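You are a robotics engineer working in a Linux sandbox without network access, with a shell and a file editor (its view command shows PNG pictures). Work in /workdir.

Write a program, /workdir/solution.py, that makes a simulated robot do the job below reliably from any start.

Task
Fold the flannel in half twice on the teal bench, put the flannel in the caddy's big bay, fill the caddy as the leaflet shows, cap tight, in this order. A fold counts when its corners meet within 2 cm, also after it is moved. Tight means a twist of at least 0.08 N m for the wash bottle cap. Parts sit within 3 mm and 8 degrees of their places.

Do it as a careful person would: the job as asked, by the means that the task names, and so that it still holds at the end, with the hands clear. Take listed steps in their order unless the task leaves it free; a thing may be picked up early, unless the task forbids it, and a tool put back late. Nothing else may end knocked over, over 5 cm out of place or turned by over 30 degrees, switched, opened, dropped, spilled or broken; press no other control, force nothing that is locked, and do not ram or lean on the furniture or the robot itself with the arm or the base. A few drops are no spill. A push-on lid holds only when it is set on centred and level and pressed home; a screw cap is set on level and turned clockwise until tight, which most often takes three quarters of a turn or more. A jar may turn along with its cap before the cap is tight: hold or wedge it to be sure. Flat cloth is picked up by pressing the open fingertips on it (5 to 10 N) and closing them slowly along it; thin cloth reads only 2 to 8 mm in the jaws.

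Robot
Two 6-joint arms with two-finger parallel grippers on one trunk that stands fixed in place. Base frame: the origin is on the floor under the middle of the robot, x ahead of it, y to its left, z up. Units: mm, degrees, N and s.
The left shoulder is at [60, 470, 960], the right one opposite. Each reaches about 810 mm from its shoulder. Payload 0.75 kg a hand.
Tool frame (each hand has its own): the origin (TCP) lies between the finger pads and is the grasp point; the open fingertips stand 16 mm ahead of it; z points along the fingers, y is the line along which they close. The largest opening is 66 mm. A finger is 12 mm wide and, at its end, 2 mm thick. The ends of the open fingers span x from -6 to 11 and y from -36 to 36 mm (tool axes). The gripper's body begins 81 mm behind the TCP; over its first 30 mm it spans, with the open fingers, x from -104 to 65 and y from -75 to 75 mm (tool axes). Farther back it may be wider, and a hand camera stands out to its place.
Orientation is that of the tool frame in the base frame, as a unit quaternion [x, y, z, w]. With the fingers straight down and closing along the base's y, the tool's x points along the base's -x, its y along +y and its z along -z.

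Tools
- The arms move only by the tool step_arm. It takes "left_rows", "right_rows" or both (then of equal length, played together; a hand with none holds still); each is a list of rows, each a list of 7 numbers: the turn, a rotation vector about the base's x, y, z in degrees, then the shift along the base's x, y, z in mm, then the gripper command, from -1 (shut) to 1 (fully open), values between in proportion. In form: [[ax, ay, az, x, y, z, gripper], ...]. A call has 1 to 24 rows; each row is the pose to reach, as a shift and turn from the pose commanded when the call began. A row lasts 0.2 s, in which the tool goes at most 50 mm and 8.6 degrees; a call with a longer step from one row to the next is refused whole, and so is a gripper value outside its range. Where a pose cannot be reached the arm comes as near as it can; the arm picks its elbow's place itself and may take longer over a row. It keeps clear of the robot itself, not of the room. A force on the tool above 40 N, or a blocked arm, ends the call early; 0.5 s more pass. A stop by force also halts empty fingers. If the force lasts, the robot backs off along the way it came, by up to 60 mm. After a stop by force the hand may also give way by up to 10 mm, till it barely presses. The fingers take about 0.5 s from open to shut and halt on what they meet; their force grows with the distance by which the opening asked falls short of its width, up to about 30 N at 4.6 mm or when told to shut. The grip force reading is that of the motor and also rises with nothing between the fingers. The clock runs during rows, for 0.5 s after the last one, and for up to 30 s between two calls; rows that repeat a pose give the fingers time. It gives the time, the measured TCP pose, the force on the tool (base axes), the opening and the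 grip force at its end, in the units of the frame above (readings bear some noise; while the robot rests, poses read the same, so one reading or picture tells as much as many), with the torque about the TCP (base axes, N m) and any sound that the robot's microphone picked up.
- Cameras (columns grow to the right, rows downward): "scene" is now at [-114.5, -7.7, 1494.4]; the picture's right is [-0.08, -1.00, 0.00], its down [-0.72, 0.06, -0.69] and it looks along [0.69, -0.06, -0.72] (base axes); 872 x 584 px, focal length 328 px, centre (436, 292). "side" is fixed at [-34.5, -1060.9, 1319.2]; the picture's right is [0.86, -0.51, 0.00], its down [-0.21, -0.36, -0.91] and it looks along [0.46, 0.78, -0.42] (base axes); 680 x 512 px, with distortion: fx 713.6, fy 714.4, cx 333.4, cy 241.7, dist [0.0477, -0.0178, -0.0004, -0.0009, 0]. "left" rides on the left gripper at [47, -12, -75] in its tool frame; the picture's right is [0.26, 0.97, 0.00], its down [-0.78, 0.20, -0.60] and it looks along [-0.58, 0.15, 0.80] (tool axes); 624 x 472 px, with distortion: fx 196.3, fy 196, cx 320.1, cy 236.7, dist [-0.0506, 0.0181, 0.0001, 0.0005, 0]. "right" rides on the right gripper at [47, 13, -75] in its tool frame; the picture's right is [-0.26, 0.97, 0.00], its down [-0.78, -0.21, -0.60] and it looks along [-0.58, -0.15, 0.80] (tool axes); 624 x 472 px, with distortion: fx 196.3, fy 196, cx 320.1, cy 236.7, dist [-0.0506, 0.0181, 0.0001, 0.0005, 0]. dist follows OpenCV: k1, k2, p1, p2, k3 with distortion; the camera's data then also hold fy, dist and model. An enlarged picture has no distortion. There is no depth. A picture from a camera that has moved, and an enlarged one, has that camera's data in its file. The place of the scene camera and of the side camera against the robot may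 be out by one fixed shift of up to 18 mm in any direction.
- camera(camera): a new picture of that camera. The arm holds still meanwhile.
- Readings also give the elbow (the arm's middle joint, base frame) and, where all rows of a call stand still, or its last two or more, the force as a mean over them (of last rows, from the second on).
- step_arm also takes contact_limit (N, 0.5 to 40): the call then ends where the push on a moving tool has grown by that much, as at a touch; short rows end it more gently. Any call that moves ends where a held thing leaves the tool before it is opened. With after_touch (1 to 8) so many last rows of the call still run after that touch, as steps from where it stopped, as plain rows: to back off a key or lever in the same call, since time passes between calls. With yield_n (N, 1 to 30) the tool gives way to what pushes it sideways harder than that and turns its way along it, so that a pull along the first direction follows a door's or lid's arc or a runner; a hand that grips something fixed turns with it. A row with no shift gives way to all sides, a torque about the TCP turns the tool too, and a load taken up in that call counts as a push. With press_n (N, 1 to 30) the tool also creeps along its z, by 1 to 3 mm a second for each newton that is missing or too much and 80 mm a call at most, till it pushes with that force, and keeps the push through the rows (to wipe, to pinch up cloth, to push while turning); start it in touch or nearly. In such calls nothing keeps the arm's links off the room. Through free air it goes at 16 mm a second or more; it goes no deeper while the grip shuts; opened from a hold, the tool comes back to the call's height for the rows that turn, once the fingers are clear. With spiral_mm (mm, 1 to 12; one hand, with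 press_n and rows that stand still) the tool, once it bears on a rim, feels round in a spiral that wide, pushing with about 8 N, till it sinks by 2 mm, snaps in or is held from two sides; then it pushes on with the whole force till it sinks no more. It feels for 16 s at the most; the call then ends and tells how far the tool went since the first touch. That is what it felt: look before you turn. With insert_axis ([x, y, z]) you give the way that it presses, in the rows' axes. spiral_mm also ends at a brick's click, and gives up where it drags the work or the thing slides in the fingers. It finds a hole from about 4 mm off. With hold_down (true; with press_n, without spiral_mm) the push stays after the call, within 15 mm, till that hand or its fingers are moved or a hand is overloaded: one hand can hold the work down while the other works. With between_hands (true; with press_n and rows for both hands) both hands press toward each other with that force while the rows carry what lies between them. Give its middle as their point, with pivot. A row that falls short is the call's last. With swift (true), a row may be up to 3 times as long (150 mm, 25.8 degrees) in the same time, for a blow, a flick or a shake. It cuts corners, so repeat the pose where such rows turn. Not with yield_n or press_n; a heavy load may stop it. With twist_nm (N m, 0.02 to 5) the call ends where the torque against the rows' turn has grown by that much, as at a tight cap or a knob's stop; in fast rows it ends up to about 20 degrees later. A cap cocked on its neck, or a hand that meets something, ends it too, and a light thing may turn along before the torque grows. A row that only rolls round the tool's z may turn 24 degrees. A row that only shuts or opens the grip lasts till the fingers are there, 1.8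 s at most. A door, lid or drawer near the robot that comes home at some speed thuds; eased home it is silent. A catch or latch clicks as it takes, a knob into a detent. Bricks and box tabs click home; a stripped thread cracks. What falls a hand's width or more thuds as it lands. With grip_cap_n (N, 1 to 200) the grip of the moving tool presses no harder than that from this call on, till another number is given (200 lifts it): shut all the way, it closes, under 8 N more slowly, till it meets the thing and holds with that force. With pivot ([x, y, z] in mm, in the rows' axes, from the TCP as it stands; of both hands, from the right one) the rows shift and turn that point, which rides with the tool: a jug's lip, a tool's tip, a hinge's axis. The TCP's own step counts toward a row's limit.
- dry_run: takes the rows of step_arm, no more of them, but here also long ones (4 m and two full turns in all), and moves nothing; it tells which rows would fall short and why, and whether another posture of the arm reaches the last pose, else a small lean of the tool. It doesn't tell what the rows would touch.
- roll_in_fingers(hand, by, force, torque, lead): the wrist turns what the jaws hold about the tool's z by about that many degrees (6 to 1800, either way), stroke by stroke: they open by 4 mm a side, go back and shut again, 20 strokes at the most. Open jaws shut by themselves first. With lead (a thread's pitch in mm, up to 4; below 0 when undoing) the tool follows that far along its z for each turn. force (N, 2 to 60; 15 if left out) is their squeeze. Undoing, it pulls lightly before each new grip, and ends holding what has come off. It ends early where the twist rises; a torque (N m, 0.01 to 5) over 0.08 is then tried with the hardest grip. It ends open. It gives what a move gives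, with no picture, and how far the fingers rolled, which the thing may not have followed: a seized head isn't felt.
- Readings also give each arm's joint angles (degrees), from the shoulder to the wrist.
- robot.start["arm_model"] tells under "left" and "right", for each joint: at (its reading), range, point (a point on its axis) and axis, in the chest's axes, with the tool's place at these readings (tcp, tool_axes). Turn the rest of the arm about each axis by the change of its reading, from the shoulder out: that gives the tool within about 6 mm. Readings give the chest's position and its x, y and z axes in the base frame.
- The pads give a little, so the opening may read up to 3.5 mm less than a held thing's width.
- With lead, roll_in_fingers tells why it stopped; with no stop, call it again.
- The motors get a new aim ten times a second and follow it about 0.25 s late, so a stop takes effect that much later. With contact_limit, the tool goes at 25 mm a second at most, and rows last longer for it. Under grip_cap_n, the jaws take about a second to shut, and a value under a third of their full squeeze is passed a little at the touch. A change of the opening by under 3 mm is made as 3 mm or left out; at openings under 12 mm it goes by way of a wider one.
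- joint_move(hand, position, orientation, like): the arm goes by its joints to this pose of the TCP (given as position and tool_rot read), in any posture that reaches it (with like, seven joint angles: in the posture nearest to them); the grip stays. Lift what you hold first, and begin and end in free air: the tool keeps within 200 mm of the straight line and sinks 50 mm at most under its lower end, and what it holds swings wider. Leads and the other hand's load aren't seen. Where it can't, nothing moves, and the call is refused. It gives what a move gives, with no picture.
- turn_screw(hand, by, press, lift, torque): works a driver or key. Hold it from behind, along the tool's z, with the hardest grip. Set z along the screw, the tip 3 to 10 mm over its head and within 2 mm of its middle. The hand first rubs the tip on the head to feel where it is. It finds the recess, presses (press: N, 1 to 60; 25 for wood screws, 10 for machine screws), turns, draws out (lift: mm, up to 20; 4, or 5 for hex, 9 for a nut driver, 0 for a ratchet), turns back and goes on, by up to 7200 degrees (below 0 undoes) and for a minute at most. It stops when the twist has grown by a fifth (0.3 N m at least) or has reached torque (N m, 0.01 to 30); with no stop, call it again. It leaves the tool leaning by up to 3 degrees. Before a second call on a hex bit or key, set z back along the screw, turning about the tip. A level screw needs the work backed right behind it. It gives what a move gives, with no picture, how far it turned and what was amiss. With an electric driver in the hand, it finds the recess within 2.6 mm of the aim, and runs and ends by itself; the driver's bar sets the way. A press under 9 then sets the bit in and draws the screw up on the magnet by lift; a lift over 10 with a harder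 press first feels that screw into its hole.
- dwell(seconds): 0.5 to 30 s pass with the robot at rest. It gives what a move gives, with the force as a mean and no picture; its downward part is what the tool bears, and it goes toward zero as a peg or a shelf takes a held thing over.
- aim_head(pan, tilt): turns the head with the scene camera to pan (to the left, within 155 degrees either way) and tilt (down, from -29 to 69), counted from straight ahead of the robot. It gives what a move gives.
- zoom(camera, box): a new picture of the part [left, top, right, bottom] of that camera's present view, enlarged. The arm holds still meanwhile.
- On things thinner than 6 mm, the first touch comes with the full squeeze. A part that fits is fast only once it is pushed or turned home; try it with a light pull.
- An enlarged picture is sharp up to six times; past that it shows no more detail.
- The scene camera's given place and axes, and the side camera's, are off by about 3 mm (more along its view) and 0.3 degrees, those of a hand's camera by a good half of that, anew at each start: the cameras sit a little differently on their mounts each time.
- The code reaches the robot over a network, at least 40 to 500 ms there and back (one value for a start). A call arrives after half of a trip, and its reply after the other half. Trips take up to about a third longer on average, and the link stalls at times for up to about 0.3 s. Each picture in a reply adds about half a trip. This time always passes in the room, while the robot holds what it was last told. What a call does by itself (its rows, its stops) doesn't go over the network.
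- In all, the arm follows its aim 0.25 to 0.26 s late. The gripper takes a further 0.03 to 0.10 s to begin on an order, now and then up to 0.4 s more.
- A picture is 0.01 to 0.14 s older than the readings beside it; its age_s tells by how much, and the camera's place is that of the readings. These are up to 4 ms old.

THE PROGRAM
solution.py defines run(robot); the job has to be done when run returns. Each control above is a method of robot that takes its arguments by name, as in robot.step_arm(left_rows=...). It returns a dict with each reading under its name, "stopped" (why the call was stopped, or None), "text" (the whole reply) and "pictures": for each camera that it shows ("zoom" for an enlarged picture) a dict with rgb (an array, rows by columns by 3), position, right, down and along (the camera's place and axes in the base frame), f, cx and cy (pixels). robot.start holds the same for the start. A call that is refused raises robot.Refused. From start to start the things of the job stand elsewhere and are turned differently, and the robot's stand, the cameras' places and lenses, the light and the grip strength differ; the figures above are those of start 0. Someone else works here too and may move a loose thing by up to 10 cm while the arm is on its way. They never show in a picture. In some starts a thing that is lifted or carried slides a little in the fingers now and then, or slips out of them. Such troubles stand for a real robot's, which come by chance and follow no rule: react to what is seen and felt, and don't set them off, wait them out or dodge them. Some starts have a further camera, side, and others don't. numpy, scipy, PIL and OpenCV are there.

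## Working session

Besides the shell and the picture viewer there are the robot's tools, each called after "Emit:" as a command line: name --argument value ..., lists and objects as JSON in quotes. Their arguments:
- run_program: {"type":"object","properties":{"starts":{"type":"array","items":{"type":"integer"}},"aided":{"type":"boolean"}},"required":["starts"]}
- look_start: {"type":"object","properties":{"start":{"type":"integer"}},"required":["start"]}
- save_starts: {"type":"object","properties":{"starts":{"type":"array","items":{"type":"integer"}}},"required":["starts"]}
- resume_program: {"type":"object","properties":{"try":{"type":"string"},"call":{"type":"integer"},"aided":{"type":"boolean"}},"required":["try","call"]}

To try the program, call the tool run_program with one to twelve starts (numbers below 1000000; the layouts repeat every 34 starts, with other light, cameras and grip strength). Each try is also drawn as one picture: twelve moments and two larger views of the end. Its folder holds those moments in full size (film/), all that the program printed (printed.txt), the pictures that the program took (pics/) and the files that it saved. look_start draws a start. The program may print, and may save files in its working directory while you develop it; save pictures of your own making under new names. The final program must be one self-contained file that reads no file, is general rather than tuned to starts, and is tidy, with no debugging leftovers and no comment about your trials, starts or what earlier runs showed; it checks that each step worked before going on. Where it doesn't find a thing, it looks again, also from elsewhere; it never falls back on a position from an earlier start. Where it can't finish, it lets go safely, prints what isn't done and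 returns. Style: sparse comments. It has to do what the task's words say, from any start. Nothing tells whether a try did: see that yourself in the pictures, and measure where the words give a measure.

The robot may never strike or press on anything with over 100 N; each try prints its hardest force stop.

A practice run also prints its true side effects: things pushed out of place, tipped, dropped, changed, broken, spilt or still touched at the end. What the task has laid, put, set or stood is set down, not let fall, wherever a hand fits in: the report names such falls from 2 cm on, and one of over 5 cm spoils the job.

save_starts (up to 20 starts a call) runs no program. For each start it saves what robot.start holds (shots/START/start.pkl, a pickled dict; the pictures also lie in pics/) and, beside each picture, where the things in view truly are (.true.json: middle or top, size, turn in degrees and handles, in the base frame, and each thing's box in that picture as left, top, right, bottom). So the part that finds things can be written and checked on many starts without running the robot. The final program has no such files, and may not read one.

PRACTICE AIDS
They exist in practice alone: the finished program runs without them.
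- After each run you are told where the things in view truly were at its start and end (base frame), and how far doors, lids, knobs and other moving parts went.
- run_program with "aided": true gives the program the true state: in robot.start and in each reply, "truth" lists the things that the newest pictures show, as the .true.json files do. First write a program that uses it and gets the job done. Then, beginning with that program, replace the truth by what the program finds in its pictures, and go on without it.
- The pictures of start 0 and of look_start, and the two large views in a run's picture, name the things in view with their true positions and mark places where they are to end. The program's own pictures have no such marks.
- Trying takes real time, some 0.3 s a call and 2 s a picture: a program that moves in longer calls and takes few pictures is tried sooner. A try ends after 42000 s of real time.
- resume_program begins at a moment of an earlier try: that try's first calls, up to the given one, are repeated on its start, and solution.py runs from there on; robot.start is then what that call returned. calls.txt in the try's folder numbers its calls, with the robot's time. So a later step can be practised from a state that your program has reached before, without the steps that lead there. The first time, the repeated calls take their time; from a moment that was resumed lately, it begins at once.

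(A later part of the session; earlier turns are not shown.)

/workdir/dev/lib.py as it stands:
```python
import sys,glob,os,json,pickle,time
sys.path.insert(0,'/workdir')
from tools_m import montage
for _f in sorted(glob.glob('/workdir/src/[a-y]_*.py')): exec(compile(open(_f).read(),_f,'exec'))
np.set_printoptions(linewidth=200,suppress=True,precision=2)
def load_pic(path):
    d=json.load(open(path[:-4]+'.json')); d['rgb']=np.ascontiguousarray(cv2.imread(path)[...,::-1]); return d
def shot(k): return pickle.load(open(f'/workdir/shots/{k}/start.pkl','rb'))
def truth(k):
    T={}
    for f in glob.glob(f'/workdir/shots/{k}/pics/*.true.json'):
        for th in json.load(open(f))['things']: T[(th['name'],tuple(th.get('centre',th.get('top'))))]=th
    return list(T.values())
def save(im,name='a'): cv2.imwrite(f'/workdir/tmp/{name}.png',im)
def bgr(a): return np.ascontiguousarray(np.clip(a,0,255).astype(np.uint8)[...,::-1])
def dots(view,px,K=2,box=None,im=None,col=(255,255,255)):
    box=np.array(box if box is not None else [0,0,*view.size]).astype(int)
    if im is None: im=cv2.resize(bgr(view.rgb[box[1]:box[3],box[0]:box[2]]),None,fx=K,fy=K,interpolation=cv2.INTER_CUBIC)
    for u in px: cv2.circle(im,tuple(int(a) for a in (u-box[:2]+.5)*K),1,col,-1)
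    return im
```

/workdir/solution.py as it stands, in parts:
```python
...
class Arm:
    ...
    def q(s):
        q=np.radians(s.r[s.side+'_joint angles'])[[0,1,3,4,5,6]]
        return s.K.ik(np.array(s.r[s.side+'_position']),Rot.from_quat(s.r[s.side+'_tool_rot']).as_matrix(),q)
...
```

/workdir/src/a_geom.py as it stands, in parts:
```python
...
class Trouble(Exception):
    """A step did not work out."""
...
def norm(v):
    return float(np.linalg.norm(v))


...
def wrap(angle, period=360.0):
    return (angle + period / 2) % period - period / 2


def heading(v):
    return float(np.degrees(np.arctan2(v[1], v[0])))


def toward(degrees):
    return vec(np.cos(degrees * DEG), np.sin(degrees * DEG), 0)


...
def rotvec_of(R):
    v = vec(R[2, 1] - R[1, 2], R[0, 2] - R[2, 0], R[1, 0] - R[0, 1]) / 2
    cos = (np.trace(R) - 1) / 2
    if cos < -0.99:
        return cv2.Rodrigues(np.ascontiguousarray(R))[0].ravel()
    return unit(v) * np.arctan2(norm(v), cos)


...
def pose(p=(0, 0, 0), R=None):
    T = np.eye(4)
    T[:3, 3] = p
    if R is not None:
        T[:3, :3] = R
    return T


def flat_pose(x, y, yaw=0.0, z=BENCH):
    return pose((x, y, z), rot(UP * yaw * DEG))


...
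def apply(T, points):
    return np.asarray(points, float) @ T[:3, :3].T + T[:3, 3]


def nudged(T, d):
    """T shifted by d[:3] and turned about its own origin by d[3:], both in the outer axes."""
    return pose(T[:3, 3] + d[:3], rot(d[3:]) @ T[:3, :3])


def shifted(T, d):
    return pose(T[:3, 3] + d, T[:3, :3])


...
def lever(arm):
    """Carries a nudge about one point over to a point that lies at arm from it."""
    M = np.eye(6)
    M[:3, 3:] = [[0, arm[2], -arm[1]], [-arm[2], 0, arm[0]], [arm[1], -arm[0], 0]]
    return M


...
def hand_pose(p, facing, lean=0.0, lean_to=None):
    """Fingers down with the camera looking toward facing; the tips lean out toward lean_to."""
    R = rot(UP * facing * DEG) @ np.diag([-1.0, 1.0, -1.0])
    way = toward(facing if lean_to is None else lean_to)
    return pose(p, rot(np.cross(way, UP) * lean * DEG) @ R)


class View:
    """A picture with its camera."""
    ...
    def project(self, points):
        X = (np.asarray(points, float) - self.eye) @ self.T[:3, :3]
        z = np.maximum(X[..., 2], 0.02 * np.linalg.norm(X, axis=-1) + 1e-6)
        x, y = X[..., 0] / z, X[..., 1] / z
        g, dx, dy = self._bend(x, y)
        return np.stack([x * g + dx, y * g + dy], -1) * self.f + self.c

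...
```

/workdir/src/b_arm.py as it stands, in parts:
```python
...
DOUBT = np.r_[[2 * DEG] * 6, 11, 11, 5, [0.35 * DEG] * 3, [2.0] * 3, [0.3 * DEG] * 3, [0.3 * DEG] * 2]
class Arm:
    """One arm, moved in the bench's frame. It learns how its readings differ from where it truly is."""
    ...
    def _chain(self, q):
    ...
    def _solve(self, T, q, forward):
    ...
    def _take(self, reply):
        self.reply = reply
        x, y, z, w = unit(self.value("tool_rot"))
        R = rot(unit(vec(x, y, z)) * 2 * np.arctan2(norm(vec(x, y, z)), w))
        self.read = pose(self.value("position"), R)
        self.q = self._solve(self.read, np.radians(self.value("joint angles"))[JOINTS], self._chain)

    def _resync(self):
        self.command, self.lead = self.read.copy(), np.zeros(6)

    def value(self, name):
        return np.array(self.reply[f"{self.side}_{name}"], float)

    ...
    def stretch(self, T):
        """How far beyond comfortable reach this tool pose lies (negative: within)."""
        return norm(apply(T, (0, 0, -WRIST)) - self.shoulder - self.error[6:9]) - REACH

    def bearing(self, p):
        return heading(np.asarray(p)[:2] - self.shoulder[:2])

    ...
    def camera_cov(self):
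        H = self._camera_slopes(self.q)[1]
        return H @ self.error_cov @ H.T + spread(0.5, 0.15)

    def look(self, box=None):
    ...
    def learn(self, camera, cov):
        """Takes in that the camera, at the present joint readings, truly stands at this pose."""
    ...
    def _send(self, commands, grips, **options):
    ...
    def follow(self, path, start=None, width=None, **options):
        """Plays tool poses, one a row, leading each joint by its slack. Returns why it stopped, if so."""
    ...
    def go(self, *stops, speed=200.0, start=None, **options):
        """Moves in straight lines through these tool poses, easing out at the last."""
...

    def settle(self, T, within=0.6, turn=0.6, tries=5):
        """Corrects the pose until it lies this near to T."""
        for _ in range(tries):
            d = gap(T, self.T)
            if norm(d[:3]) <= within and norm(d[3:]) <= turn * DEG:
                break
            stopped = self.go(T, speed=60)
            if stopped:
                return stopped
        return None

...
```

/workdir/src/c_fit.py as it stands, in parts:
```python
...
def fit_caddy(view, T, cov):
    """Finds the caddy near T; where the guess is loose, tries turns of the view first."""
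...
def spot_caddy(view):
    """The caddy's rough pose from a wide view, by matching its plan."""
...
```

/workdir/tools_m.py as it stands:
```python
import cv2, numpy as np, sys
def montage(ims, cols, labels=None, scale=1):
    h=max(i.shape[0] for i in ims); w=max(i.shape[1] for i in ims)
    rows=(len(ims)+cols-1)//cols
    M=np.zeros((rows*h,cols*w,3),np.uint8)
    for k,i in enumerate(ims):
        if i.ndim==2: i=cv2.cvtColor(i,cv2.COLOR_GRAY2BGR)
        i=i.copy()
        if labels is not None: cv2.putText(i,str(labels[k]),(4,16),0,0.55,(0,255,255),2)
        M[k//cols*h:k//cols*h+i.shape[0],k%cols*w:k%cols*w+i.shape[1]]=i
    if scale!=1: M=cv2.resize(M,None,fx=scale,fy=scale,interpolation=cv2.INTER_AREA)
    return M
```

```bash
cd /workdir && mkdir -p exp && cat > dev/harness.py <<'EOF'
# ---- dev harness (never in the final file)
import pickle, time, base64, zlib, traceback
np.set_printoptions(linewidth=200, suppress=True, precision=2)
_NOTES = []
class Logged:
    def __init__(s, robot, first=0):
        s._r = robot; s.n = first; s.start = robot.start; s.Refused = robot.Refused; s.log = [(first, 'start', {}, s._slim(robot.start))]
        s.truth = {}; s._truth(robot.start); s.clock = robot.start.get('clock', 0)
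    def _truth(s, r):
        t = r.get('truth')
        if t: s.last_truth = t
    def _slim(s, r):
        r = dict(r); r['pictures'] = {k: {a: b for a, b in p.items() if a != 'rgb'} for k, p in (r.get('pictures') or {}).items()}
        return r
    def __getattr__(s, name):
        f = getattr(s._r, name)
        def call(**kw):
            r = f(**kw); s.n += 1; s.log.append((s.n, name, kw, s._slim(r))); s._truth(r); s.clock = r.get('clock', s.clock)
            if r.get('stopped'): note('STOP', r['stopped'])
            if 'ound' in r.get('text', '') and r.get('sound'): note('SOUND', r.get('sound'))
            return r
        return call
_ROBOT = [None]
def note(*a):
    r = _ROBOT[0]
    line = ('[%d %.0fs] ' % (r.n, r.clock) if r else '') + ' '.join(('%.2f' % x) if isinstance(x, float) else str(x) for x in a)
    _NOTES.append(line)
    if r is None: print(line)
    else:
        with open('notes.txt', 'a') as f: f.write(line + '\n')
def _plain(o):
    if isinstance(o, View): return None
    if isinstance(o, dict): return {k: _plain(v) for k, v in o.items() if k not in ('robot', 'pictures')}
    if type(o) in (list, tuple): return type(o)(_plain(v) for v in o)
    if type(o).__name__ == 'Arm': return ('__arm__', o.side)
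    return o
def checkpoint(job, name):
    if _ROBOT[0] is None: return
    st = dict(call=job.robot.n, job=_plain(job.__dict__), left=_plain(job.left.__dict__), right=_plain(job.right.__dict__))
    pickle.dump(st, open('ck_%s.pkl' % name, 'wb')); note('CHECKPOINT', name)
def restore(robot, st):
    job = Job.__new__(Job); arms = {}
    for side in ('left', 'right'):
        a = arms[side] = Arm.__new__(Arm); a.__dict__.update(st[side]); a.robot = robot
    def back(o):
        if type(o) is tuple and len(o) == 2 and isinstance(o[0], str) and o[0] == '__arm__': return arms[o[1]]
        if isinstance(o, dict): return {k: back(v) for k, v in o.items()}
        if type(o) in (list, tuple): return type(o)(back(v) for v in o)
        return o
    job.__dict__.update(back(st['job'])); job.robot = robot
    return job
def true_thing(robot, name):
    return [t for t in robot.last_truth if t['name'] == name]
def run(robot):
    st = pickle.loads(zlib.decompress(base64.b64decode(STATE))) if STATE else None
    robot = Logged(robot, st['call'] if st else 0); _ROBOT[0] = robot; t0 = time.time()
    try:
        experiment(restore(robot, st) if st else Job(robot))
    except Exception:
        note(traceback.format_exc()); print(traceback.format_exc()[-1500:])
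    note('END wall', time.time() - t0, 'cpu', time.process_time())
    pickle.dump(robot.log, open('log.pkl', 'wb'))
EOF
cat > build.py <<'EOF'
#!/usr/bin/env python3
"""build.py final | build.py exp/x.py [checkpoint.pkl]"""
import sys, glob, re, base64, zlib, pickle
parts = [open(f).read().rstrip('\n') for f in sorted(glob.glob('/workdir/src/[a-y]_*.py'))]
if sys.argv[1] == 'final':
    text = '\n\n\n'.join(parts + [open('/workdir/src/z_main.py').read()])
    text = '\n'.join(l for l in text.split('\n') if not l.rstrip().endswith('#dev'))
else:
    state = ''
    if len(sys.argv) > 2:
        raw = open(sys.argv[2], 'rb').read(); state = base64.b64encode(zlib.compress(raw)).decode()
        print('resume at call', pickle.loads(raw)['call'])
    text = '\n\n\n'.join(parts + [open('/workdir/dev/harness.py').read(), 'STATE = %r' % state, open(sys.argv[1]).read()])
compile(text, 'solution.py', 'exec')
open('/workdir/solution.py', 'w').write(text); print(len(text.split('\n')), 'lines')
EOF
chmod +x build.py
cat > src/m_bench.py <<'EOF'
# ---------------------------------------------------------------- getting to know the bench

class Bench:
    """The two arms and the scene camera, brought into one frame by way of the caddy."""

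    def __init__(self, robot):
        self.robot = robot
        self.left, self.right = Arm(robot, "left"), Arm(robot, "right")
        self.scene_fix = np.eye(4)
        self.caddy = None

    def scene(self, around=None):
        """A scene picture, enlarged about these points if any are given."""
        if around is None:
            picture = self.robot.camera(camera="scene")["pictures"]["scene"]
            self.wide = {key: value for key, value in picture.items() if key != "rgb"}
            self.wide_shape = np.shape(picture["rgb"])
        else:
            wide = View({**self.wide, "rgb": np.zeros(self.wide_shape, np.uint8)})
            wide.T = self.scene_fix @ wide.told
            pixels = wide.project(around)
            half = min(max((np.ptp(pixels, axis=0) / 2 + 4) / wide.size), 0.5)
            half = max(half, 1 / 12) * wide.size
            middle = np.clip((pixels.min(0) + pixels.max(0)) / 2, half, wide.size - half)
            box = np.clip(np.r_[middle - half, middle + half].round(), 0, np.r_[wide.size, wide.size])
            picture = self.robot.zoom(camera="scene", box=[int(v) for v in box])["pictures"]["zoom"]
        view = View(picture)
        view.T = self.scene_fix @ view.told
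        return view

    def rise(self, arm, height):
        T = arm.T
        if T[2, 3] < BENCH + height - 10:
            T = shifted(T, UP * (BENCH + height - T[2, 3]))
            while arm.stretch(T) > 0:
                T = shifted(T, -5 * toward(arm.bearing(T[:3, 3])))
            arm.go(T)

    def park(self, arm):
        side = np.sign(arm.shoulder[1])
        target = hand_pose(arm.shoulder + vec(270, -20 * side, 80), 0)
        if norm(gap(target, arm.T)[:3]) > 40:
            self.rise(arm, 170)
            arm.swing(target)

    def survey(self):
        for arm in (self.left, self.right):
            self.park(arm)
        for pan, tilt in ((-4, 49), (-4, 58), (-25, 49), (20, 49)):
            self.robot.aim_head(pan=pan, tilt=tilt)
            score, rough = spot_caddy(self.scene())
            if score < 0.4:
                continue
            view = self.scene(apply(rough, OUTLINE * 1.12))
            fit = fit_caddy(view, rough, np.diag(vec(12, 12, 11, 0.35 * DEG, 0.35 * DEG, 2 * DEG) ** 2))
            note('survey', score, fit.share, fit.count, fit.T[:3, 3], rotvec_of(fit.T[:3, :3]) / DEG)  #dev
            if fit.share > 0.55:
                self.caddy = flat_pose(*fit.T[:2, 3], heading(fit.T[:3, 0]))
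                self.scene_fix = self.caddy @ inv(fit.T)
                return
        raise Trouble("the caddy was not found")

    def sight(self, arm, view):
        """Corrects an arm's model, and the view, by the caddy in its picture."""
        M = lever(self.caddy[:3, 3] - view.eye)
        fit = fit_caddy(view, self.caddy, M @ arm.camera_cov() @ M.T)
        camera = self.caddy @ inv(fit.T) @ view.T
        note('sight', arm.side, fit.share, fit.count, gap(camera, view.T) / vec(1, 1, 1, DEG, DEG, DEG))  #dev
        if fit.share < 0.55 or fit.count < 120:
            return False
        M = lever(view.eye - self.caddy[:3, 3])
        arm.learn(camera, M @ np.linalg.inv(fit.info + 1e-6 * np.eye(6)) @ M.T)
        view.T = camera
        return True

    def calibrate(self, arm):
        middle = apply(self.caddy, (-30, 0, 0))
        way, far = arm.bearing(middle), norm((middle - arm.shoulder)[:2])
        good = 0
        for swing, back, height, turn, lean in ((0, 140, 190, 0, 0), (16, 170, 140, 25, 0), (-16, 60, 140, -25, 20),
                                                (0, 230, 130, 0, 25), (8, 40, 150, 45, -8), (-8, 120, 220, -10, 0)):
            p = arm.shoulder + toward(way + swing) * min(far - back, 540 + 2 * lean)
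            p[2] = BENCH + height
            facing = heading(middle - p)
            arm.swing(hand_pose(p, way + np.clip(wrap(facing - way) + turn, -70, 70), lean, way + swing))
            good += self.sight(arm, arm.look())
            if good == 5:
                break
        if good < 3:
            raise Trouble(f"the {arm.side} hand could not make out the caddy")
EOF
cat > src/y_job.py <<'EOF'
class Job(Bench):
    pass
EOF
python3 - <<'EOF'
import re
s=open('/workdir/src/b_arm.py').read()
s=s.replace('''    def settle(self, T, within''','''    def swing(self, T, speed=230.0):
        """Moves to T on an arc about the shoulder, so as to stay within reach."""
        now = self.T
        hub = pose(self.shoulder * vec(1, 1, 0))
        turn = wrap(self.bearing(T[:3, 3]) - self.bearing(now[:3, 3]))
        count = int(abs(turn) / 20) + 1

        def swung(A, angle):
            return hub @ pose(R=rot(UP * angle * DEG)) @ inv(hub) @ A

        d = gap(swung(T, -turn), now)
        return self.go(*[swung(nudged(now, d * s), turn * s) for s in np.arange(1, count + 1) / count], speed=speed)

    def settle(self, T, within''')
open('/workdir/src/b_arm.py','w').write(s)
EOF
cat > exp/e1.py <<'EOF'
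def experiment(job):
    try:
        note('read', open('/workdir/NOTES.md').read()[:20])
    except Exception as e: note('no read', repr(e))
    job.survey()
    for arm in (job.right, job.left):
        job.calibrate(arm); note(arm.side, arm.error / DOUBT)
        job.park(arm)
    checkpoint(job, 'cal')
    for arm, spots in ((job.right, [(450, -557), (300, -480)]), (job.left, [(450, 520), (300, 480)])):
        for x, y in spots:
            T = hand_pose((x, y, BENCH + 60), arm.bearing((x, y)))
            arm.swing(T); note('swing miss', gap(T, arm.T) / vec(1, 1, 1, DEG, DEG, DEG))
            for k in range(3):
                arm.go(T, speed=60); note('  again', gap(T, arm.T) / vec(1, 1, 1, DEG, DEG, DEG))
            T = shifted(T, -UP * 30); arm.go(T, speed=60); note('  low', gap(T, arm.T) / vec(1, 1, 1, DEG, DEG, DEG), arm.value('wrist_force'))
            arm.look()
            last = T
            for k in range(12):
                T = shifted(T, -UP * 2); arm.follow([T], start=last); last = T
                note('  z', T[2, 3] - BENCH, arm.T[2, 3] - BENCH, arm.value('wrist_force'))
            arm.look()
            arm.go(shifted(T, UP * 60), start=T)
        job.park(arm)
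EOF
./build.py exp/e1.py
```

```text
823 lines
```

Emit:
run_program --starts '[9]' --aided true

```text
start 9: the program ran to its end; ended at 143 s after 113 calls; force stops 1, the hardest at 40 N; side effects: none; picture: runs/007_start9/film.png
truly, at the start (base frame, mm): flannel middle [475.0, 216.0, 741.0], its own corners [[327.0, 381.0, 741.0], [310.0, 80.0, 741.0], [613.0, 57.0, 741.0], [630.0, 358.0, 743.0]], 100% lying open; teal bench top [570.0, 30.0, 740.0], turned -90.0 degrees; caddy's big bay top [501.0, -120.0, 748.0], turned -90.0 degrees; velvet record brush middle [295.0, -314.0, 758.0], turned -89.0 degrees; record wash bottle middle [475.0, -273.0, 780.0], turned -32.0 degrees; record weight middle [428.0, -413.0, 758.0], turned -83.0 degrees; spindle adapter middle [529.0, -392.0, 749.0], turned 111.0 degrees; spindle adapter middle [599.0, -304.0, 749.0], turned 91.0 degrees; stylus brush middle [384.0, -315.0, 760.0], turned -133.0 degrees; wash bottle cap middle [245.0, -268.0, 749.0], turned -85.0 degrees; brush stand middle [545.0, -285.0, 749.0], turned 180.0 degrees; record care caddy middle [435.0, -120.0, 761.0], turned -90.0 degrees
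truly, at the end (base frame, mm): flannel middle [475.0, 216.0, 741.0], its own corners [[327.0, 381.0, 741.0], [310.0, 80.0, 741.0], [613.0, 57.0, 741.0], [630.0, 358.0, 743.0]], 100% lying open; teal bench top [570.0, 30.0, 740.0], turned -90.0 degrees; caddy's big bay top [501.0, -120.0, 748.0], turned -90.0 degrees; velvet record brush middle [295.0, -314.0, 758.0], turned -89.0 degrees; record wash bottle middle [475.0, -273.0, 780.0], turned -32.0 degrees; record weight middle [428.0, -413.0, 758.0], turned -83.0 degrees; spindle adapter middle [529.0, -392.0, 749.0], turned 111.0 degrees; spindle adapter middle [599.0, -304.0, 749.0], turned 91.0 degrees; stylus brush middle [384.0, -315.0, 760.0], turned -133.0 degrees; wash bottle cap middle [245.0, -268.0, 749.0], turned -85.0 degrees; brush stand middle [545.0, -285.0, 749.0], turned 180.0 degrees; record care caddy middle [435.0, -120.0, 761.0], turned -90.0 degrees
```

```bash
cd /workdir && cat runs/007_start9/notes.txt
```

```text
[0 0s] read # NOTES (dev log)
- 
[5 6s] survey 0.74 0.96 910 [ 433.43 -126.99  752.51] [-0.25  0.16 -0.01]
[7 11s] sight right 0.81 324 [-1.76 -4.2  -5.91 -1.6  -1.57  1.37]
[9 14s] sight right 0.87 618 [-1.31  1.38 -1.48  0.18 -0.14  0.02]
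[11 17s] sight right 0.81 400 [ 0.08  2.61 -0.44  0.    0.09  0.26]
[13 20s] sight right 0.68 321 [ 0.21  0.25 -0.98  0.02 -0.09 -0.06]
[15 23s] sight right 0.96 709 [-0.55  0.57 -0.2   0.   -0.07 -0.02]
[15 23s] right [ 0.34  0.06 -0.18 -1.3  -0.05  0.21 -0.37 -0.33 -1.17 -0.39  0.33  0.06  0.19 -0.49  0.06  0.14  0.11  0.09 -0.05 -0.  ]
[19 32s] sight left 0.81 424 [-6.4  -6.89 -1.44 -3.13  0.7  -1.47]
[21 35s] sight left 0.80 228 [-2.16  2.79 -0.53 -0.06  0.13  0.  ]
[23 39s] sight left 0.82 449 [ 0.92 -0.24 -1.49  0.01  0.09  0.14]
[25 41s] sight left 0.65 265 [-0.56  1.28 -0.42 -0.03 -0.1   0.1 ]
[27 44s] sight left 0.83 488 [ 0.17  0.09  0.09 -0.01  0.17 -0.06]
[27 44s] left [-0.3  -0.21  0.25  1.16 -1.18 -1.17 -0.71 -0.52 -0.5  -0.19  0.11  0.05 -0.07 -0.68 -0.36  0.25 -0.04  0.2  -0.15 -0.06]
[29 50s] CHECKPOINT cal
[30 53s] swing miss [10.69 -1.68  5.28 -0.44 -0.97 -0.16]
[31 54s]   again [ 0.85  0.96  0.93  0.02 -0.2   0.35]
[32 55s]   again [-0.52  0.31  0.76 -0.18  0.16 -0.13]
[33 56s]   again [ 0.15  0.25 -1.28  0.05  0.03 -0.  ]
[34 57s]   low [-2.95 -0.05 -1.19  0.07  0.62  0.2 ] [ 0.4 -0.6  2.9]
[36 59s]   z 28.00 28.18 [ 1. -1.  2.]
[37 60s]   z 26.00 26.37 [ 1.2 -0.8  3. ]
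[38 61s]   z 24.00 23.66 [ 0.4 -0.2  2.5]
[39 62s]   z 22.00 22.96 [ 0.1 -0.7  2.3]
[40 63s]   z 20.00 20.35 [ 1.  -0.6  1.7]
[41 64s]   z 18.00 18.14 [ 0.3 -0.5  2.2]
[42 65s]   z 16.00 15.93 [ 1.5 -0.3  2.5]
[43 66s]   z 14.00 14.63 [-0.9  0.8  3.1]
[44 67s]   z 12.00 12.02 [-0.9 -0.3  2.1]
[45 68s]   z 10.00 10.01 [-0.3  0.   1.9]
[46 69s]   z 8.00 9.91 [ 0.7 -0.2  5.3]
[47 70s]   z 6.00 9.81 [-3.8  0.1 11.9]
[50 74s] swing miss [-6.59 -0.32 -7.71 -0.18  1.23  0.01]
[51 75s]   again [ 2.22 -0.2   1.33  0.2  -0.47  0.2 ]
[52 76s]   again [ 0.61 -0.65 -0.25 -0.25  0.19 -0.6 ]
[53 77s]   again [ 2.45  0.99  1.94  0.07 -0.37  0.42]
[54 78s]   low [-1.27 -0.02  0.22 -0.08  0.32  0.03] [1.5 0.1 2.6]
[56 80s]   z 28.00 27.67 [ 0.2 -0.2  1.6]
[57 80s]   z 26.00 25.86 [ 0.9 -0.8  2.5]
[58 82s]   z 24.00 24.55 [ 0.9 -0.8  3.1]
[59 83s]   z 22.00 22.03 [-0.1 -1.4  2.9]
[60 84s]   z 20.00 20.01 [ 0.7 -0.9  3. ]
[61 85s]   z 18.00 17.91 [ 0.2 -0.3  3.3]
[62 86s]   z 16.00 16.60 [-0.6 -0.7  2.3]
[63 86s]   z 14.00 14.08 [-0.3  0.3  2.2]
[64 88s]   z 12.00 12.07 [1.  0.1 2.9]
[65 88s]   z 10.00 10.05 [-1.4 -1.3  4.9]
[66 90s]   z 8.00 9.95 [-2.6 -2.5 15.1]
[67 90s]   z 6.00 9.75 [-6.7 -1.  26.6]
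[72 99s] swing miss [12.21  2.36  5.6   0.21 -0.92  1.58]
[73 100s]   again [ 0.18  0.72  0.38  0.12 -0.15 -0.67]
[74 101s]   again [-0.3   0.12  0.18 -0.01 -0.05 -0.33]
[75 102s]   again [-0.83  0.57  0.14  0.18  0.1   0.36]
[76 103s]   low [-1.37 -0.93 -2.25 -0.33  0.73  0.12] [0.9 0.3 2.1]
[78 105s]   z 28.00 29.85 [-0.3  0.   2.9]
[79 106s]   z 26.00 27.63 [-0.6 -0.5  2.9]
[80 107s]   z 24.00 25.63 [-1.1 -0.7  2.6]
[81 108s]   z 22.00 23.44 [-0.8 -0.4  2.2]
[82 109s]   z 20.00 21.57 [-0.1  0.   2. ]
[83 110s]   z 18.00 20.10 [1.9 0.3 1.9]
[84 111s]   z 16.00 17.90 [0.9 0.  2.4]
[85 112s]   z 14.00 16.31 [0.7 0.2 1.4]
[86 113s]   z 12.00 14.58 [-1.9 -0.7  5.5]
[87 114s]   z 10.00 14.50 [-3.9 -0.3  9.2]
[88 115s]   z 8.00 14.50 [-5.9 -0.6 13.6]
[89 116s]   z 6.00 14.40 [-8.3  0.1 17.6]
[92 120s] swing miss [-7.04 -0.63 -8.45  0.39  1.18 -0.1 ]
[93 121s]   again [ 3.18  0.77  1.45 -0.12 -0.47  0.33]
[94 122s]   again [ 2.86  0.72  2.13 -0.02 -0.46  0.56]
[95 123s]   again [-1.21 -0.22 -2.58  0.28  0.48 -0.47]
[96 124s]   low [ 0.21 -0.45  1.16  0.15  0.01 -0.17] [1.8 0.7 3.3]
[98 126s]   z 28.00 26.66 [0.2 1.3 2.1]
[99 127s]   z 26.00 24.96 [1.2 1.5 2.4]
[100 128s]   z 24.00 22.98 [1.4 1.2 1.8]
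[101 129s]   z 22.00 21.31 [0.8 1.4 2.7]
[102 130s]   z 20.00 18.93 [1.2 0.8 1.8]
[103 131s]   z 18.00 16.93 [1.1 0.1 2.7]
[104 132s]   z 16.00 15.05 [0.2 0.9 2.8]
[105 133s]   z 14.00 13.78 [-0.4  1.5  6.8]
[106 134s]   z 12.00 13.71 [-2.9  0.5 22.3]
[107 135s]   z 10.00 13.71 [-7.3  0.7 30.7]
[108 136s] STOP stopped in row 1 (left hand): the force on the tool passed its limit at 40 N (the readings are from after the stop); the commanded pose is now the measured one
[108 136s]   z 8.00 13.89 [-1.3 -0.1  1.2]
[109 137s]   z 6.00 13.81 [-4.9 -0.9 20.6]
[113 143s] END wall 122.72 cpu 5.32
```

```bash
cd /workdir && head -48 runs/006_start9/printed.txt | cut -c1-130; python3 - <<'EOF'
import cv2,sys
sys.path.insert(0,'/workdir')
from tools_m import montage
import glob
fs=sorted(glob.glob('runs/007_start9/pics/*_right.png'))[-4:]+sorted(glob.glob('runs/007_start9/pics/*_left.png'))[-4:]
print(fs)
cv2.imwrite('tmp/a.png',montage([cv2.imread(f) for f in (fs[1],fs[5])],2))
EOF
```

```text
 t 1.9 p [397.6, -153.3, 899.2] err [-2.4 -3.3 -0.8] [-1.   1.   0.3] F [-5.4, -4.9, -0.8] [-0.07, 0.03, 0.09] w 66.1 0.2
0 cmd [0.1  0.2  0.2  0.15 0.15 0.2 ] q [ 0.01  0.3   0.05 -0.01 -0.03  0.35] F [-5.1, -3.7, -0.3] [0.04, -0.07, 0.09]
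1 cmd [0.2 0.4 0.4 0.3 0.3 0.4] q [-0.01  0.48 -0.1   0.33  0.11  0.34] F [-3.7, -3.2, 1.4] [0.07, -0.04, 0.03]
2 cmd [0.3  0.6  0.6  0.45 0.45 0.6 ] q [ 0.01  0.65 -0.04  0.32  0.21  0.36] F [-1.3, -2.6, 0.8] [0.01, -0.03, 0.08]
3 cmd [0.4 0.8 0.8 0.6 0.6 0.8] q [0.07 0.63 0.3  0.58 0.14 0.78] F [0.8, -0.2, 2.0] [-0.07, -0.01, 0.08]
4 cmd [0.5  1.   1.   0.75 0.75 1.  ] q [0.13 0.93 0.44 0.65 0.43 0.83] F [-1.4, -1.1, 0.5] [0.05, -0.07, 0.07]
5 cmd [0.6 1.2 1.2 0.9 0.9 1.2] q [0.27 1.16 0.43 0.65 0.7  0.97] F [-0.2, -1.9, 1.1] [0.06, -0.03, 0.09]
6 cmd [0.7  1.4  1.4  1.05 1.05 1.4 ] q [0.35 1.14 1.01 1.01 0.46 1.49] F [1.4, 0.5, 1.5] [-0.04, 0.01, 0.08]
7 cmd [0.8 1.6 1.6 1.2 1.2 1.6] q [0.47 1.41 1.03 1.18 0.82 1.66] F [0.6, -0.5, 2.0] [0.07, -0.1, 0.07]
8 cmd [0.9  1.8  1.8  1.35 1.35 1.8 ] q [0.56 1.63 1.17 1.18 1.1  1.75] F [1.5, -0.7, 1.0] [-0.01, 0.01, 0.09]
9 cmd [1.  2.  2.  1.5 1.5 2. ] q [0.75 1.86 1.4  1.37 1.13 1.99] F [0.2, -0.7, 1.6] [0.08, -0.06, 0.09]
10 cmd [1.1  2.2  2.2  1.65 1.65 2.2 ] q [0.78 1.96 1.9  1.63 0.93 1.92] F [1.0, 0.6, 3.0] [-0.07, 0.02, 0.03]
11 cmd [1.2 2.4 2.4 1.8 1.8 2.4] q [0.89 2.15 1.93 1.73 1.45 2.11] F [2.2, 1.0, 2.4] [-0.09, 0.01, 0.07]
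12 cmd [1.1  2.2  2.2  1.65 1.65 2.2 ] q [0.96 2.24 1.96 1.56 1.65 2.24] F [-1.4, -2.5, 0.3] [-0.06, 0.0, 0.06]
13 cmd [1.  2.  2.  1.5 1.5 2. ] q [0.88 2.28 2.01 1.47 1.16 2.08] F [0.5, -0.6, -0.4] [0.01, 0.11, 0.05]
14 cmd [0.9  1.8  1.8  1.35 1.35 1.8 ] q [0.88 2.27 2.   1.47 1.01 2.08] F [-1.2, -1.0, -1.2] [-0.07, 0.0, -0.03]
15 cmd [0.8 1.6 1.6 1.2 1.2 1.6] q [0.9  2.3  1.69 1.13 0.97 2.22] F [-1.3, -1.8, -2.4] [0.01, 0.06, -0.09]
16 cmd [0.7  1.4  1.4  1.05 1.05 1.4 ] q [0.91 2.28 1.6  1.12 0.59 1.89] F [1.3, 1.5, -1.6] [-0.03, 0.06, -0.08]
17 cmd [0.6 1.2 1.2 0.9 0.9 1.2] q [0.91 2.2  1.42 1.12 0.52 1.77] F [0.9, 1.4, -3.0] [-0.02, 0.06, -0.05]
18 cmd [0.5  1.   1.   0.75 0.75 1.  ] q [0.88 2.3  1.06 0.75 0.46 1.41] F [-0.6, 1.8, -2.8] [-0.05, 0.09, -0.1]
19 cmd [0.4 0.8 0.8 0.6 0.6 0.8] q [0.78 2.16 0.63 0.66 0.63 1.35] F [1.4, 1.8, -2.9] [0.0, 0.04, -0.11]
20 cmd [0.3  0.6  0.6  0.45 0.45 0.6 ] q [0.7  2.02 0.44 0.49 0.46 1.22] F [0.3, 1.4, -2.5] [-0.03, 0.04, -0.06]
21 cmd [0.2 0.4 0.4 0.3 0.3 0.4] q [0.66 1.94 0.28 0.14 0.37 0.95] F [0.3, 1.0, -2.7] [-0.04, 0.1, -0.03]
22 cmd [0.1  0.2  0.2  0.15 0.15 0.2 ] q [ 0.48  1.54  0.33  0.15 -0.09  0.78] F [1.0, 0.9, -3.7] [-0.01, 0.05, -0.11]
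23 cmd [ 0.  0.  0. -0.  0.  0.] q [ 0.45  1.55 -0.32 -0.02  0.06  0.69] F [0.7, 1.4, -2.4] [0.03, 0.0, -0.08]
24 cmd [-0.1  -0.2  -0.2  -0.15 -0.15 -0.2 ] q [ 0.25  1.31 -0.37 -0.01 -0.12  0.49] F [0.4, 0.7, -3.4] [0.01, -0.03, -0.07]
25 cmd [-0.2 -0.4 -0.4 -0.3 -0.3 -0.4] q [ 0.15  1.1  -0.49 -0.17 -0.45  0.21] F [-1.2, 0.3, -4.8] [0.06, -0.02, -0.11]
26 cmd [-0.3  -0.6  -0.6  -0.45 -0.45 -0.6 ] q [ 0.12  1.1  -0.95 -0.51 -0.33 -0.05] F [-0.5, 0.6, -3.6] [0.08, 0.04, -0.12]
27 cmd [-0.4 -0.8 -0.8 -0.6 -0.6 -0.8] q [-0.18  0.68 -0.92 -0.4  -0.67 -0.39] F [0.2, 2.0, -2.2] [-0.01, 0.05, -0.05]
28 cmd [-0.3  -0.6  -0.6  -0.45 -0.45 -0.6 ] q [-0.21  0.52 -0.98 -0.39 -0.61 -0.43] F [1.3, 1.7, -2.1] [0.02, -0.08, -0.03]
29 cmd [-0.2 -0.4 -0.4 -0.3 -0.3 -0.4] q [-0.18  0.54 -0.96 -0.4  -0.32 -0.16] F [-0.6, -0.7, -1.0] [0.07, -0.06, 0.09]
30 cmd [-0.1  -0.2  -0.2  -0.15 -0.15 -0.2 ] q [-0.2   0.53 -0.89 -0.06 -0.37 -0.29] F [1.7, 1.1, -0.9] [0.04, -0.1, 0.03]
31 cmd [ 0.  0.  0. -0.  0.  0.] q [-0.18  0.51 -0.45  0.09 -0.3  -0.1 ] F [0.2, -0.7, 0.4] [0.07, -0.02, 0.08]
32 cmd [0.1  0.2  0.2  0.15 0.15 0.2 ] q [-0.15  0.59 -0.57  0.26 -0.09 -0.  ] F [2.2, 0.8, 2.2] [0.02, -0.05, 0.03]
33 cmd [0.2 0.4 0.4 0.3 0.3 0.4] q [-0.14  0.56 -0.06  0.25 -0.26  0.35] F [1.3, 1.7, 0.0] [0.04, 0.0, 0.1]
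34 cmd [0.3  0.6  0.6  0.45 0.45 0.6 ] q [-0.03  0.55 -0.02  0.34 -0.03  0.55] F [1.6, 0.6, 1.0] [-0.06, 0.02, 0.1]
35 cmd [0.4 0.8 0.8 0.6 0.6 0.8] q [0.1  0.68 0.2  0.5  0.11 0.62] F [0.7, -0.1, 1.5] [0.09, -0.06, 0.09]
36 cmd [0.5  1.   1.   0.75 0.75 1.  ] q [0.25 0.92 0.25 0.49 0.46 0.89] F [0.3, -0.7, 1.7] [0.04, -0.01, 0.08]
37 cmd [0.6 1.2 1.2 0.9 0.9 1.2] q [0.24 0.96 0.89 0.92 0.19 1.07] F [0.0, -0.1, 1.3] [-0.02, -0.02, 0.08]
38 cmd [0.7  1.4  1.4  1.05 1.05 1.4 ] q [0.4  1.26 0.75 0.83 0.76 1.37] F [0.5, 0.4, 2.7] [-0.06, 0.05, 0.07]
39 cmd [0.8 1.6 1.6 1.2 1.2 1.6] q [0.53 1.41 1.07 0.93 0.7  1.58] F [0.1, 0.1, 2.0] [0.0, -0.01, 0.06]
40 cmd [0.9  1.8  1.8  1.35 1.35 1.8 ] q [0.56 1.58 1.19 1.17 0.98 1.53] F [0.1, 0.5, 2.3] [0.0, -0.01, 0.09]
41 cmd [1.  2.  2.  1.5 1.5 2. ] q [0.79 1.77 1.51 1.37 0.96 1.8 ] F [-0.1, -0.2, 2.3] [0.0, -0.04, 0.08]
dwell [0.85 1.77 1.62 1.55 1.   1.91]
 t 47.1 p [378.9, -154.7, 877.9] err [ 1.3 -1.1  2.9] [-0.2  0.3  0.3] F [-0.1, -1.3, 0.9] [0.01, -0.05, 0.04] w 66.1 0.0
dwell [0.86 1.85 1.63 1.55 1.09 1.93]
 t 51.9 p [378.5, -154.9, 877.3] err [ 0.9 -1.3  2.3] [-0.3  0.4  0.3] F [-0.3, -1.4, 1.3] [0.04, -0.06, 0.03] w 66.1 0.1
dwell [0.89 1.95 1.63 1.55 1.14 1.95]
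['runs/007_start9/pics/044_right.png', 'runs/007_start9/pics/059_right.png', 'runs/007_start9/pics/067_right.png', 'runs/007_start9/pics/083_right.png', 'runs/007_start9/pics/094_left.png', 'runs/007_start9/pics/109_left.png', 'runs/007_start9/pics/117_left.png', 'runs/007_start9/pics/132_left.png']
```

View /workdir/tmp/a.png

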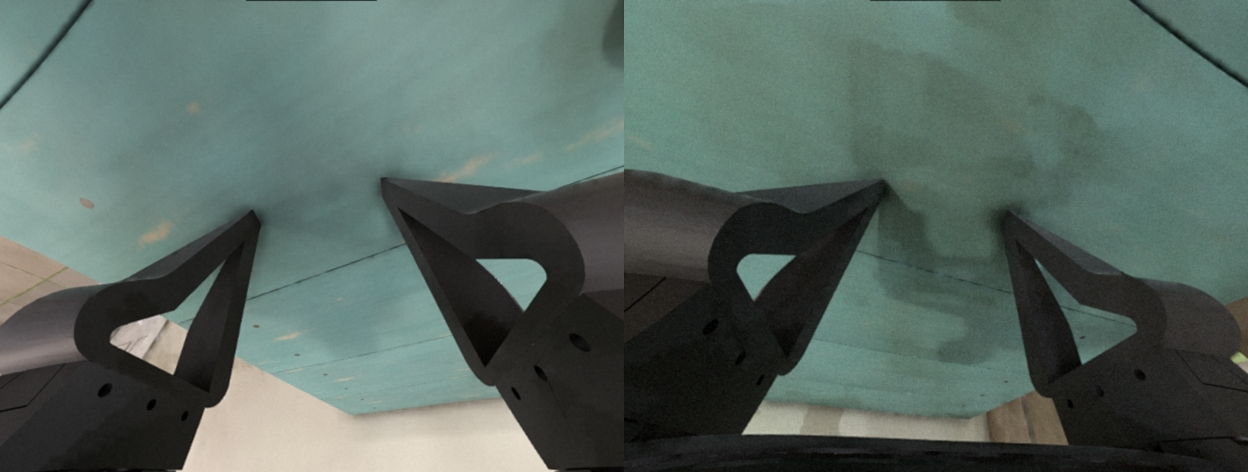

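```bash
cd /workdir/dev && cat >> lib.py <<'EOF'
def note(*a): print(*a)
def load_log(run):
    d=glob.glob(f'/workdir/runs/{run:03d}_*')[0]
    return d,pickle.load(open(d+'/log.pkl','rb'))
class Fake:
    pass
EOF
cat > t2.py <<'EOF'
from lib import *
d,L=load_log(7)
rb=Fake(); rb.start=shot(9); A=Arm(rb,'right')
print(L[30][3]['text'])
print(L[35][3]['pictures'])
cmd=A.read.copy()
for n,name,kw,r in L[1:68]:
    if name=='step_arm' and 'right_rows' in kw:
        row=np.array(kw['right_rows'][-1]); cmd=nudged(cmd,np.r_[row[3:6],row[:3]*DEG])
        A._take(r); qr=np.array(r['right_joint angles'])[JOINTS]
        qc=A._solve(cmd,A.q,A._chain)
        el=A._chain(A.q)[2][2]
        if n>=30: print(n,'q-read',A.q/DEG-qr,'elb',el-r['right_elbow'],'cmd-qr',qc/DEG-qr, 'qr',qr)
EOF
python3 t2.py
```

```text
clock: 52.6
left_position: [334.5, 460.6, 1056.5]
left_tool_rot: [-0.016, 1.0, 0.016, -0.008]
left_wrist_force: [4.2, -1.1, 1.5]
left_wrist_torque: [0.04, -0.09, 0.1]
left_width: 66.1
left_grasp_force: 0.1
left_joint angles: [3.3, -15.3, 0.0, 107.0, -1.8, 89.4, 5.1]
left_elbow: [38.0, 470.9, 1265.1]
right_position: [441.8, -548.9, 800.7]
right_tool_rot: [0.126, 0.992, 0.021, -0.009]
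right_wrist_force: [-5.4, 1.5, 2.1]
right_wrist_torque: [-0.03, 0.09, 0.11]
right_width: 66.1
right_grasp_force: 0.0
right_joint angles: [-12.9, 24.4, 0.0, 109.5, 3.2, 47.4, -0.6]
right_elbow: [234.0, -510.0, 1208.1]
right joints allow a turn about the tool's z of: [170.0, -170.0]
chest position: [-0.1, 0.1, 959.9]
chest axes: [[1.0, 0.0, 0.0], [0.0, 1.0, 0.0], [0.0, 0.0, 1.0]]
head pan, tilt: [-3.9, 49.0]
{'right': {'position': array([ 412.1, -529.5,  852.3]), 'right': array([0.5 , 0.87, 0.04]), 'down': array([ 0.69, -0.42,  0.59]), 'along': array([ 0.53, -0.27, -0.8 ]), 'f': 196.3, 'cx': 320.1, 'cy': 236.7, 'fy': 196.0, 'dist': array([-0.05,  0.02,  0.  ,  0.  ,  0.  ]), 'model': 'radial', 'age_s': 0.038}}
30 q-read [ 0.05  0.05 -0.02 -0.09  0.02  0.05] elb [-0.23  0.46  0.24] cmd-qr [-0.27  1.15 -1.29 -0.62 -0.04  0.7 ] qr [-12.9  24.4 109.5   3.2  47.4  -0.6]
31 q-read [ 0.02 -0.02 -0.05  0.03 -0.03 -0.02] elb [-0.47  0.05  0.2 ] cmd-qr [ 0.32  0.96 -1.34 -0.42  0.16  0.36] qr [-12.8  24.9 107.6   2.7  48.1   0.3]
32 q-read [ 0.02 -0.02  0.01 -0.01  0.01 -0.04] elb [-0.48  0.05  0.2 ] cmd-qr [ 0.45  0.12 -1.26 -0.54  0.15  0.19] qr [-12.8  24.9 107.5   3.1  47.8  -0.4]
33 q-read [ 0.03 -0.03  0.05 -0.15 -0.14  0.13] elb [-0.52 -0.22 -0.12] cmd-qr [ 0.48 -0.38 -1.12 -0.82  0.13  0.94] qr [-12.7  24.6 107.5   2.9  48.3  -0.1]
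34 q-read [ 0.02  0.05 -0.08  0.01  0.02 -0.  ] elb [ 0.33  0.43 -0.27] cmd-qr [ 0.41  1.17 -0.78 -0.55  0.36  0.44] qr [-12.6  28.6 108.    2.9  43.1   0.2]
36 q-read [ 0.02 -0.01 -0.02  0.04  0.02 -0.04] elb [-0.29  0.12  0.64] cmd-qr [ 0.41  1.04 -0.86 -0.55  0.57  0.43] qr [-12.6  29.  108.1   2.9  42.6   0.2]
37 q-read [ 0.04 -0.    0.08  0.06  0.01 -0.04] elb [-0.56 -0.1  -0.27] cmd-qr [ 0.41  1.12 -0.84 -0.55  0.58  0.42] qr [-12.6  29.2 108.1   2.9  42.3   0.2]
38 q-read [-0.04 -0.03  0.   -0.04 -0.07 -0.04] elb [ 0.02 -0.16 -0.66] cmd-qr [ 0.31  1.   -0.93 -0.65  0.49  0.4 ] qr [-12.5  29.6 108.2   3.   42.1   0.2]
39 q-read [-0.03 -0.03  0.01 -0.01 -0.09 -0.06] elb [-0.59 -0.42  0.1 ] cmd-qr [ 0.31  1.17 -0.92 -0.64  0.39  0.39] qr [-12.5  29.7 108.2   3.   41.9   0.2]
40 q-read [ 0.01 -0.08  0.04  0.01 -0.08 -0.04] elb [-0.25  0.31 -0.35] cmd-qr [ 0.31  1.05 -0.91 -0.64  0.5   0.38] qr [-12.5  30.1 108.2   3.   41.5   0.2]
41 q-read [-0.   -0.02 -0.04  0.    0.06 -0.06] elb [ 0.01  0.07 -0.49] cmd-qr [ 0.31  1.03 -0.9  -0.64  0.52  0.37] qr [-12.5  30.4 108.2   3.   41.2   0.2]
42 q-read [ 0.01  0.07 -0.    0.02  0.03 -0.08] elb [ 0.27 -0.25 -0.44] cmd-qr [ 0.31  1.11 -0.89 -0.64  0.53  0.35] qr [-12.5  30.6 108.2   3.   40.9   0.2]
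43 q-read [-0.01 -0.05  0.02  0.04  0.04 -0.11] elb [-0.16 -0.26 -0.07] cmd-qr [ 0.31  1.1  -0.89 -0.64  0.44  0.34] qr [-12.5  30.9 108.2   3.   40.7   0.2]
44 q-read [ 0.02  0.01  0.03 -0.04  0.06  0.  ] elb [-0.73  0.52 -0.68] cmd-qr [ 0.31  1.08 -0.89 -0.74  0.56  0.33] qr [-12.5  31.2 108.2   3.1  40.3   0.2]
45 q-read [ 0.02 -0.02 -0.02  0.   -0.07 -0.04] elb [-0.82  0.4  -0.33] cmd-qr [ 0.31  1.07 -1.   -0.74  0.58  0.32] qr [-12.5  31.5 108.3   3.1  40.    0.2]
46 q-read [ 0.03  0.   -0.05  0.    0.03 -0.04] elb [-0.72  0.39 -0.43] cmd-qr [ 0.31  1.35 -1.04 -0.73  0.39  0.3 ] qr [-12.5  31.5 108.3   3.1  39.9   0.2]
47 q-read [ 0.03  0.02 -0.05  0.    0.02 -0.04] elb [-0.66  0.38 -0.48] cmd-qr [ 0.31  1.64 -1.09 -0.73  0.11  0.29] qr [-12.5  31.5 108.3   3.1  39.9   0.2]
49 q-read [-0.01  0.03 -0.1   0.02  0.01  0.03] elb [ 0.07 -0.32  0.12] cmd-qr [ 0.16 -0.55 -1.12 -0.27  0.32  0.29] qr [-12.5  24.2 107.2   2.4  48.9   0.4]
50 q-read [-0.08  0.07 -0.04  0.03  0.13 -0.06] elb [-0.44  0.2  -0.49] cmd-qr [ 0.29  0.73  0.12 -0.44 -0.67  0.69] qr [ -2.2   2.1 142.4   3.2  34.4  -0.1]
51 q-read [-0.01  0.01  0.01 -0.02  0.02  0.11] elb [ 0.44  0.37 -0.67] cmd-qr [ 0.15  1.88  0.01 -0.32 -0.87  0.15] qr [ -2.    3.6 143.3   2.5  33.8   0.8]
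52 q-read [ 0.02 -0.01 -0.01  0.02  0.12  0.04] elb [-0.08 -0.    0.1 ] cmd-qr [-0.25  0.89 -0.66 -0.55 -0.57  0.54] qr [ -2.3   3.2 143.4   3.3  33.4  -0.9]
53 q-read [-0.09 -0.04  0.05  0.2  -0.07 -0.33] elb [-0.53 -0.16 -0.54] cmd-qr [ 0.19  1.81 -0.91 -0.42 -0.27  0.4 ] qr [ -2.3   3.7 143.4   2.5  33.6   0.9]
54 q-read [-0.06  0.03 -0.02  0.23  0.04 -0.28] elb [-0.33 -0.36 -0.18] cmd-qr [ 0.41  1.81 -0.55 -0.4  -0.1   0.08] qr [ -2.2  10.  143.9   2.9  26.    0.2]
56 q-read [-0.14  0.    0.03  0.28  0.04 -0.22] elb [ 0.01 -0.31 -0.  ] cmd-qr [ 0.31  1.77 -0.52 -0.39 -0.18  0.17] qr [ -2.1  10.5 143.9   2.9  25.6   0.1]
57 q-read [-0.12  0.01 -0.03  0.24 -0.02 -0.26] elb [ 0.   -0.14  0.3 ] cmd-qr [ 0.31  1.83 -0.6  -0.48 -0.16  0.16] qr [ -2.1  10.9 144.    3.   25.1   0.1]
58 q-read [-0.12 -0.02 -0.05  0.28  0.04 -0.31] elb [-0.67 -0.39 -0.45] cmd-qr [ 0.31  1.99 -0.68 -0.48 -0.24  0.15] qr [ -2.1  11.2 144.1   3.   24.7   0.1]
59 q-read [-0.07 -0.05 -0.01  0.26 -0.07 -0.25] elb [ 0.14 -0.51 -0.62] cmd-qr [ 0.32  1.85 -0.67 -0.57 -0.21  0.25] qr [ -2.1  11.8 144.1   3.1  24.2   0. ]
60 q-read [-0.03 -0.1   0.02  0.23 -0.06 -0.27] elb [-0.62 -0.19 -0.48] cmd-qr [ 0.32  1.81 -0.66 -0.67 -0.19  0.24] qr [ -2.1  12.3 144.1   3.2  23.7   0. ]
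61 q-read [-0.03  0.01  0.01  0.01 -0.05 -0.03] elb [-0.16 -0.28 -0.76] cmd-qr [ 0.22  1.88 -0.65 -0.66 -0.16  0.54] qr [ -2.   12.7 144.1   3.2  23.2  -0.3]
62 q-read [ 0.01 -0.12  0.07 -0.05 -0.1   0.07] elb [-0.82 -0.23 -0.16] cmd-qr [ 0.22  1.94 -0.64 -0.75 -0.33  0.63] qr [ -2.   13.1 144.1   3.3  22.9  -0.4]
63 q-read [ 0.04 -0.01  0.04 -0.07 -0.07  0.1 ] elb [ 0.15  0.73 -0.51] cmd-qr [ 0.22  1.91 -0.64 -0.85 -0.2   0.72] qr [ -2.   13.6 144.1   3.4  22.3  -0.5]
64 q-read [-0.01 -0.08  0.14  0.01 -0.09 -0.03] elb [-0.79  0.64 -0.37] cmd-qr [ 0.22  1.88 -0.66 -0.84 -0.17  0.72] qr [ -2.   14.1 144.1   3.4  21.8  -0.5]
65 q-read [ 0.01  0.06 -0.01 -0.06  0.04  0.06] elb [-0.38  0.5   0.39] cmd-qr [ 0.22  1.95 -0.7  -0.93 -0.33  0.81] qr [ -2.   14.5 144.1   3.5  21.5  -0.6]
66 q-read [-0.01 -0.05 -0.05 -0.04 -0.13  0.01] elb [-0.41  0.45  0.39] cmd-qr [ 0.22  2.33 -0.87 -0.92 -0.8   0.8 ] qr [ -2.   14.6 144.2   3.5  21.5  -0.6]
67 q-read [-0.04  0.01  0.03 -0.03 -0.06 -0.02] elb [-0.13  0.38  0.26] cmd-qr [ 0.22  2.8  -0.86 -0.91 -1.16  0.79] qr [ -2.   14.6 144.1   3.5  21.4  -0.6]
```

```bash
cd /workdir && cat > exp/e2.py <<'EOF'
def experiment(job):
    rb = job.robot; data = []
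    for arm in (job.left, job.right):
        r = rb.joint_move(hand=arm.side, position=list(arm.value('position')), orientation=list(arm.value('tool_rot')), like=list(arm.value('joint angles')))
        note(r['text'][:300].replace('\n', ' | '))
        arm._resync(); arm._take(r)
        job.park(arm)
    for arm in (job.right, job.left):
        sgn = 1 if arm is job.right else -1
        for rad, z, lean, b in [(250, 880, 0, 0), (350, 880, 0, 20), (450, 880, 0, 40), (530, 880, 0, 20), (575, 880, 0, 30), (650, 880, 30, 40), (450, 1000, 0, 0), (400, 880, 30, 10)][::1 if sgn > 0 else 3]:
            p = arm.shoulder + toward(b * sgn) * rad; p[2] = z
            T = hand_pose(p, b * sgn, lean)
            arm.swing(T); q0 = arm._solve(T, arm.q, arm._chain)
            def rec(tag):
                qc = arm._solve(arm.command, arm.q, arm._chain)
                data.append((arm.side, tag, qc, arm.q.copy(), arm.value('joint angles')[JOINTS], arm.value('wrist_force')))
                note(arm.side, rad, z, lean, tag, (qc - arm.q) / DEG, arm.value('wrist_force'))
            rec('fast')
            sg = vec(1, 1, 1, 1, 1, 1)
            for a, tag in ((-2.5, 'pre'), (1.5, 'hi'), (1.8, 'hi2'), (-2, 'lo'), (-2.3, 'lo2')):
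                arm._send([arm._chain(q0 + a * sg * DEG * vec(.5, 1, .6, .6, .6, .6) + 0)[0]], [1.0]); rec(tag)
        job.park(arm)
    pickle.dump(data, open('id.pkl', 'wb'))
EOF
./build.py exp/e2.py
```

```text
822 lines
```

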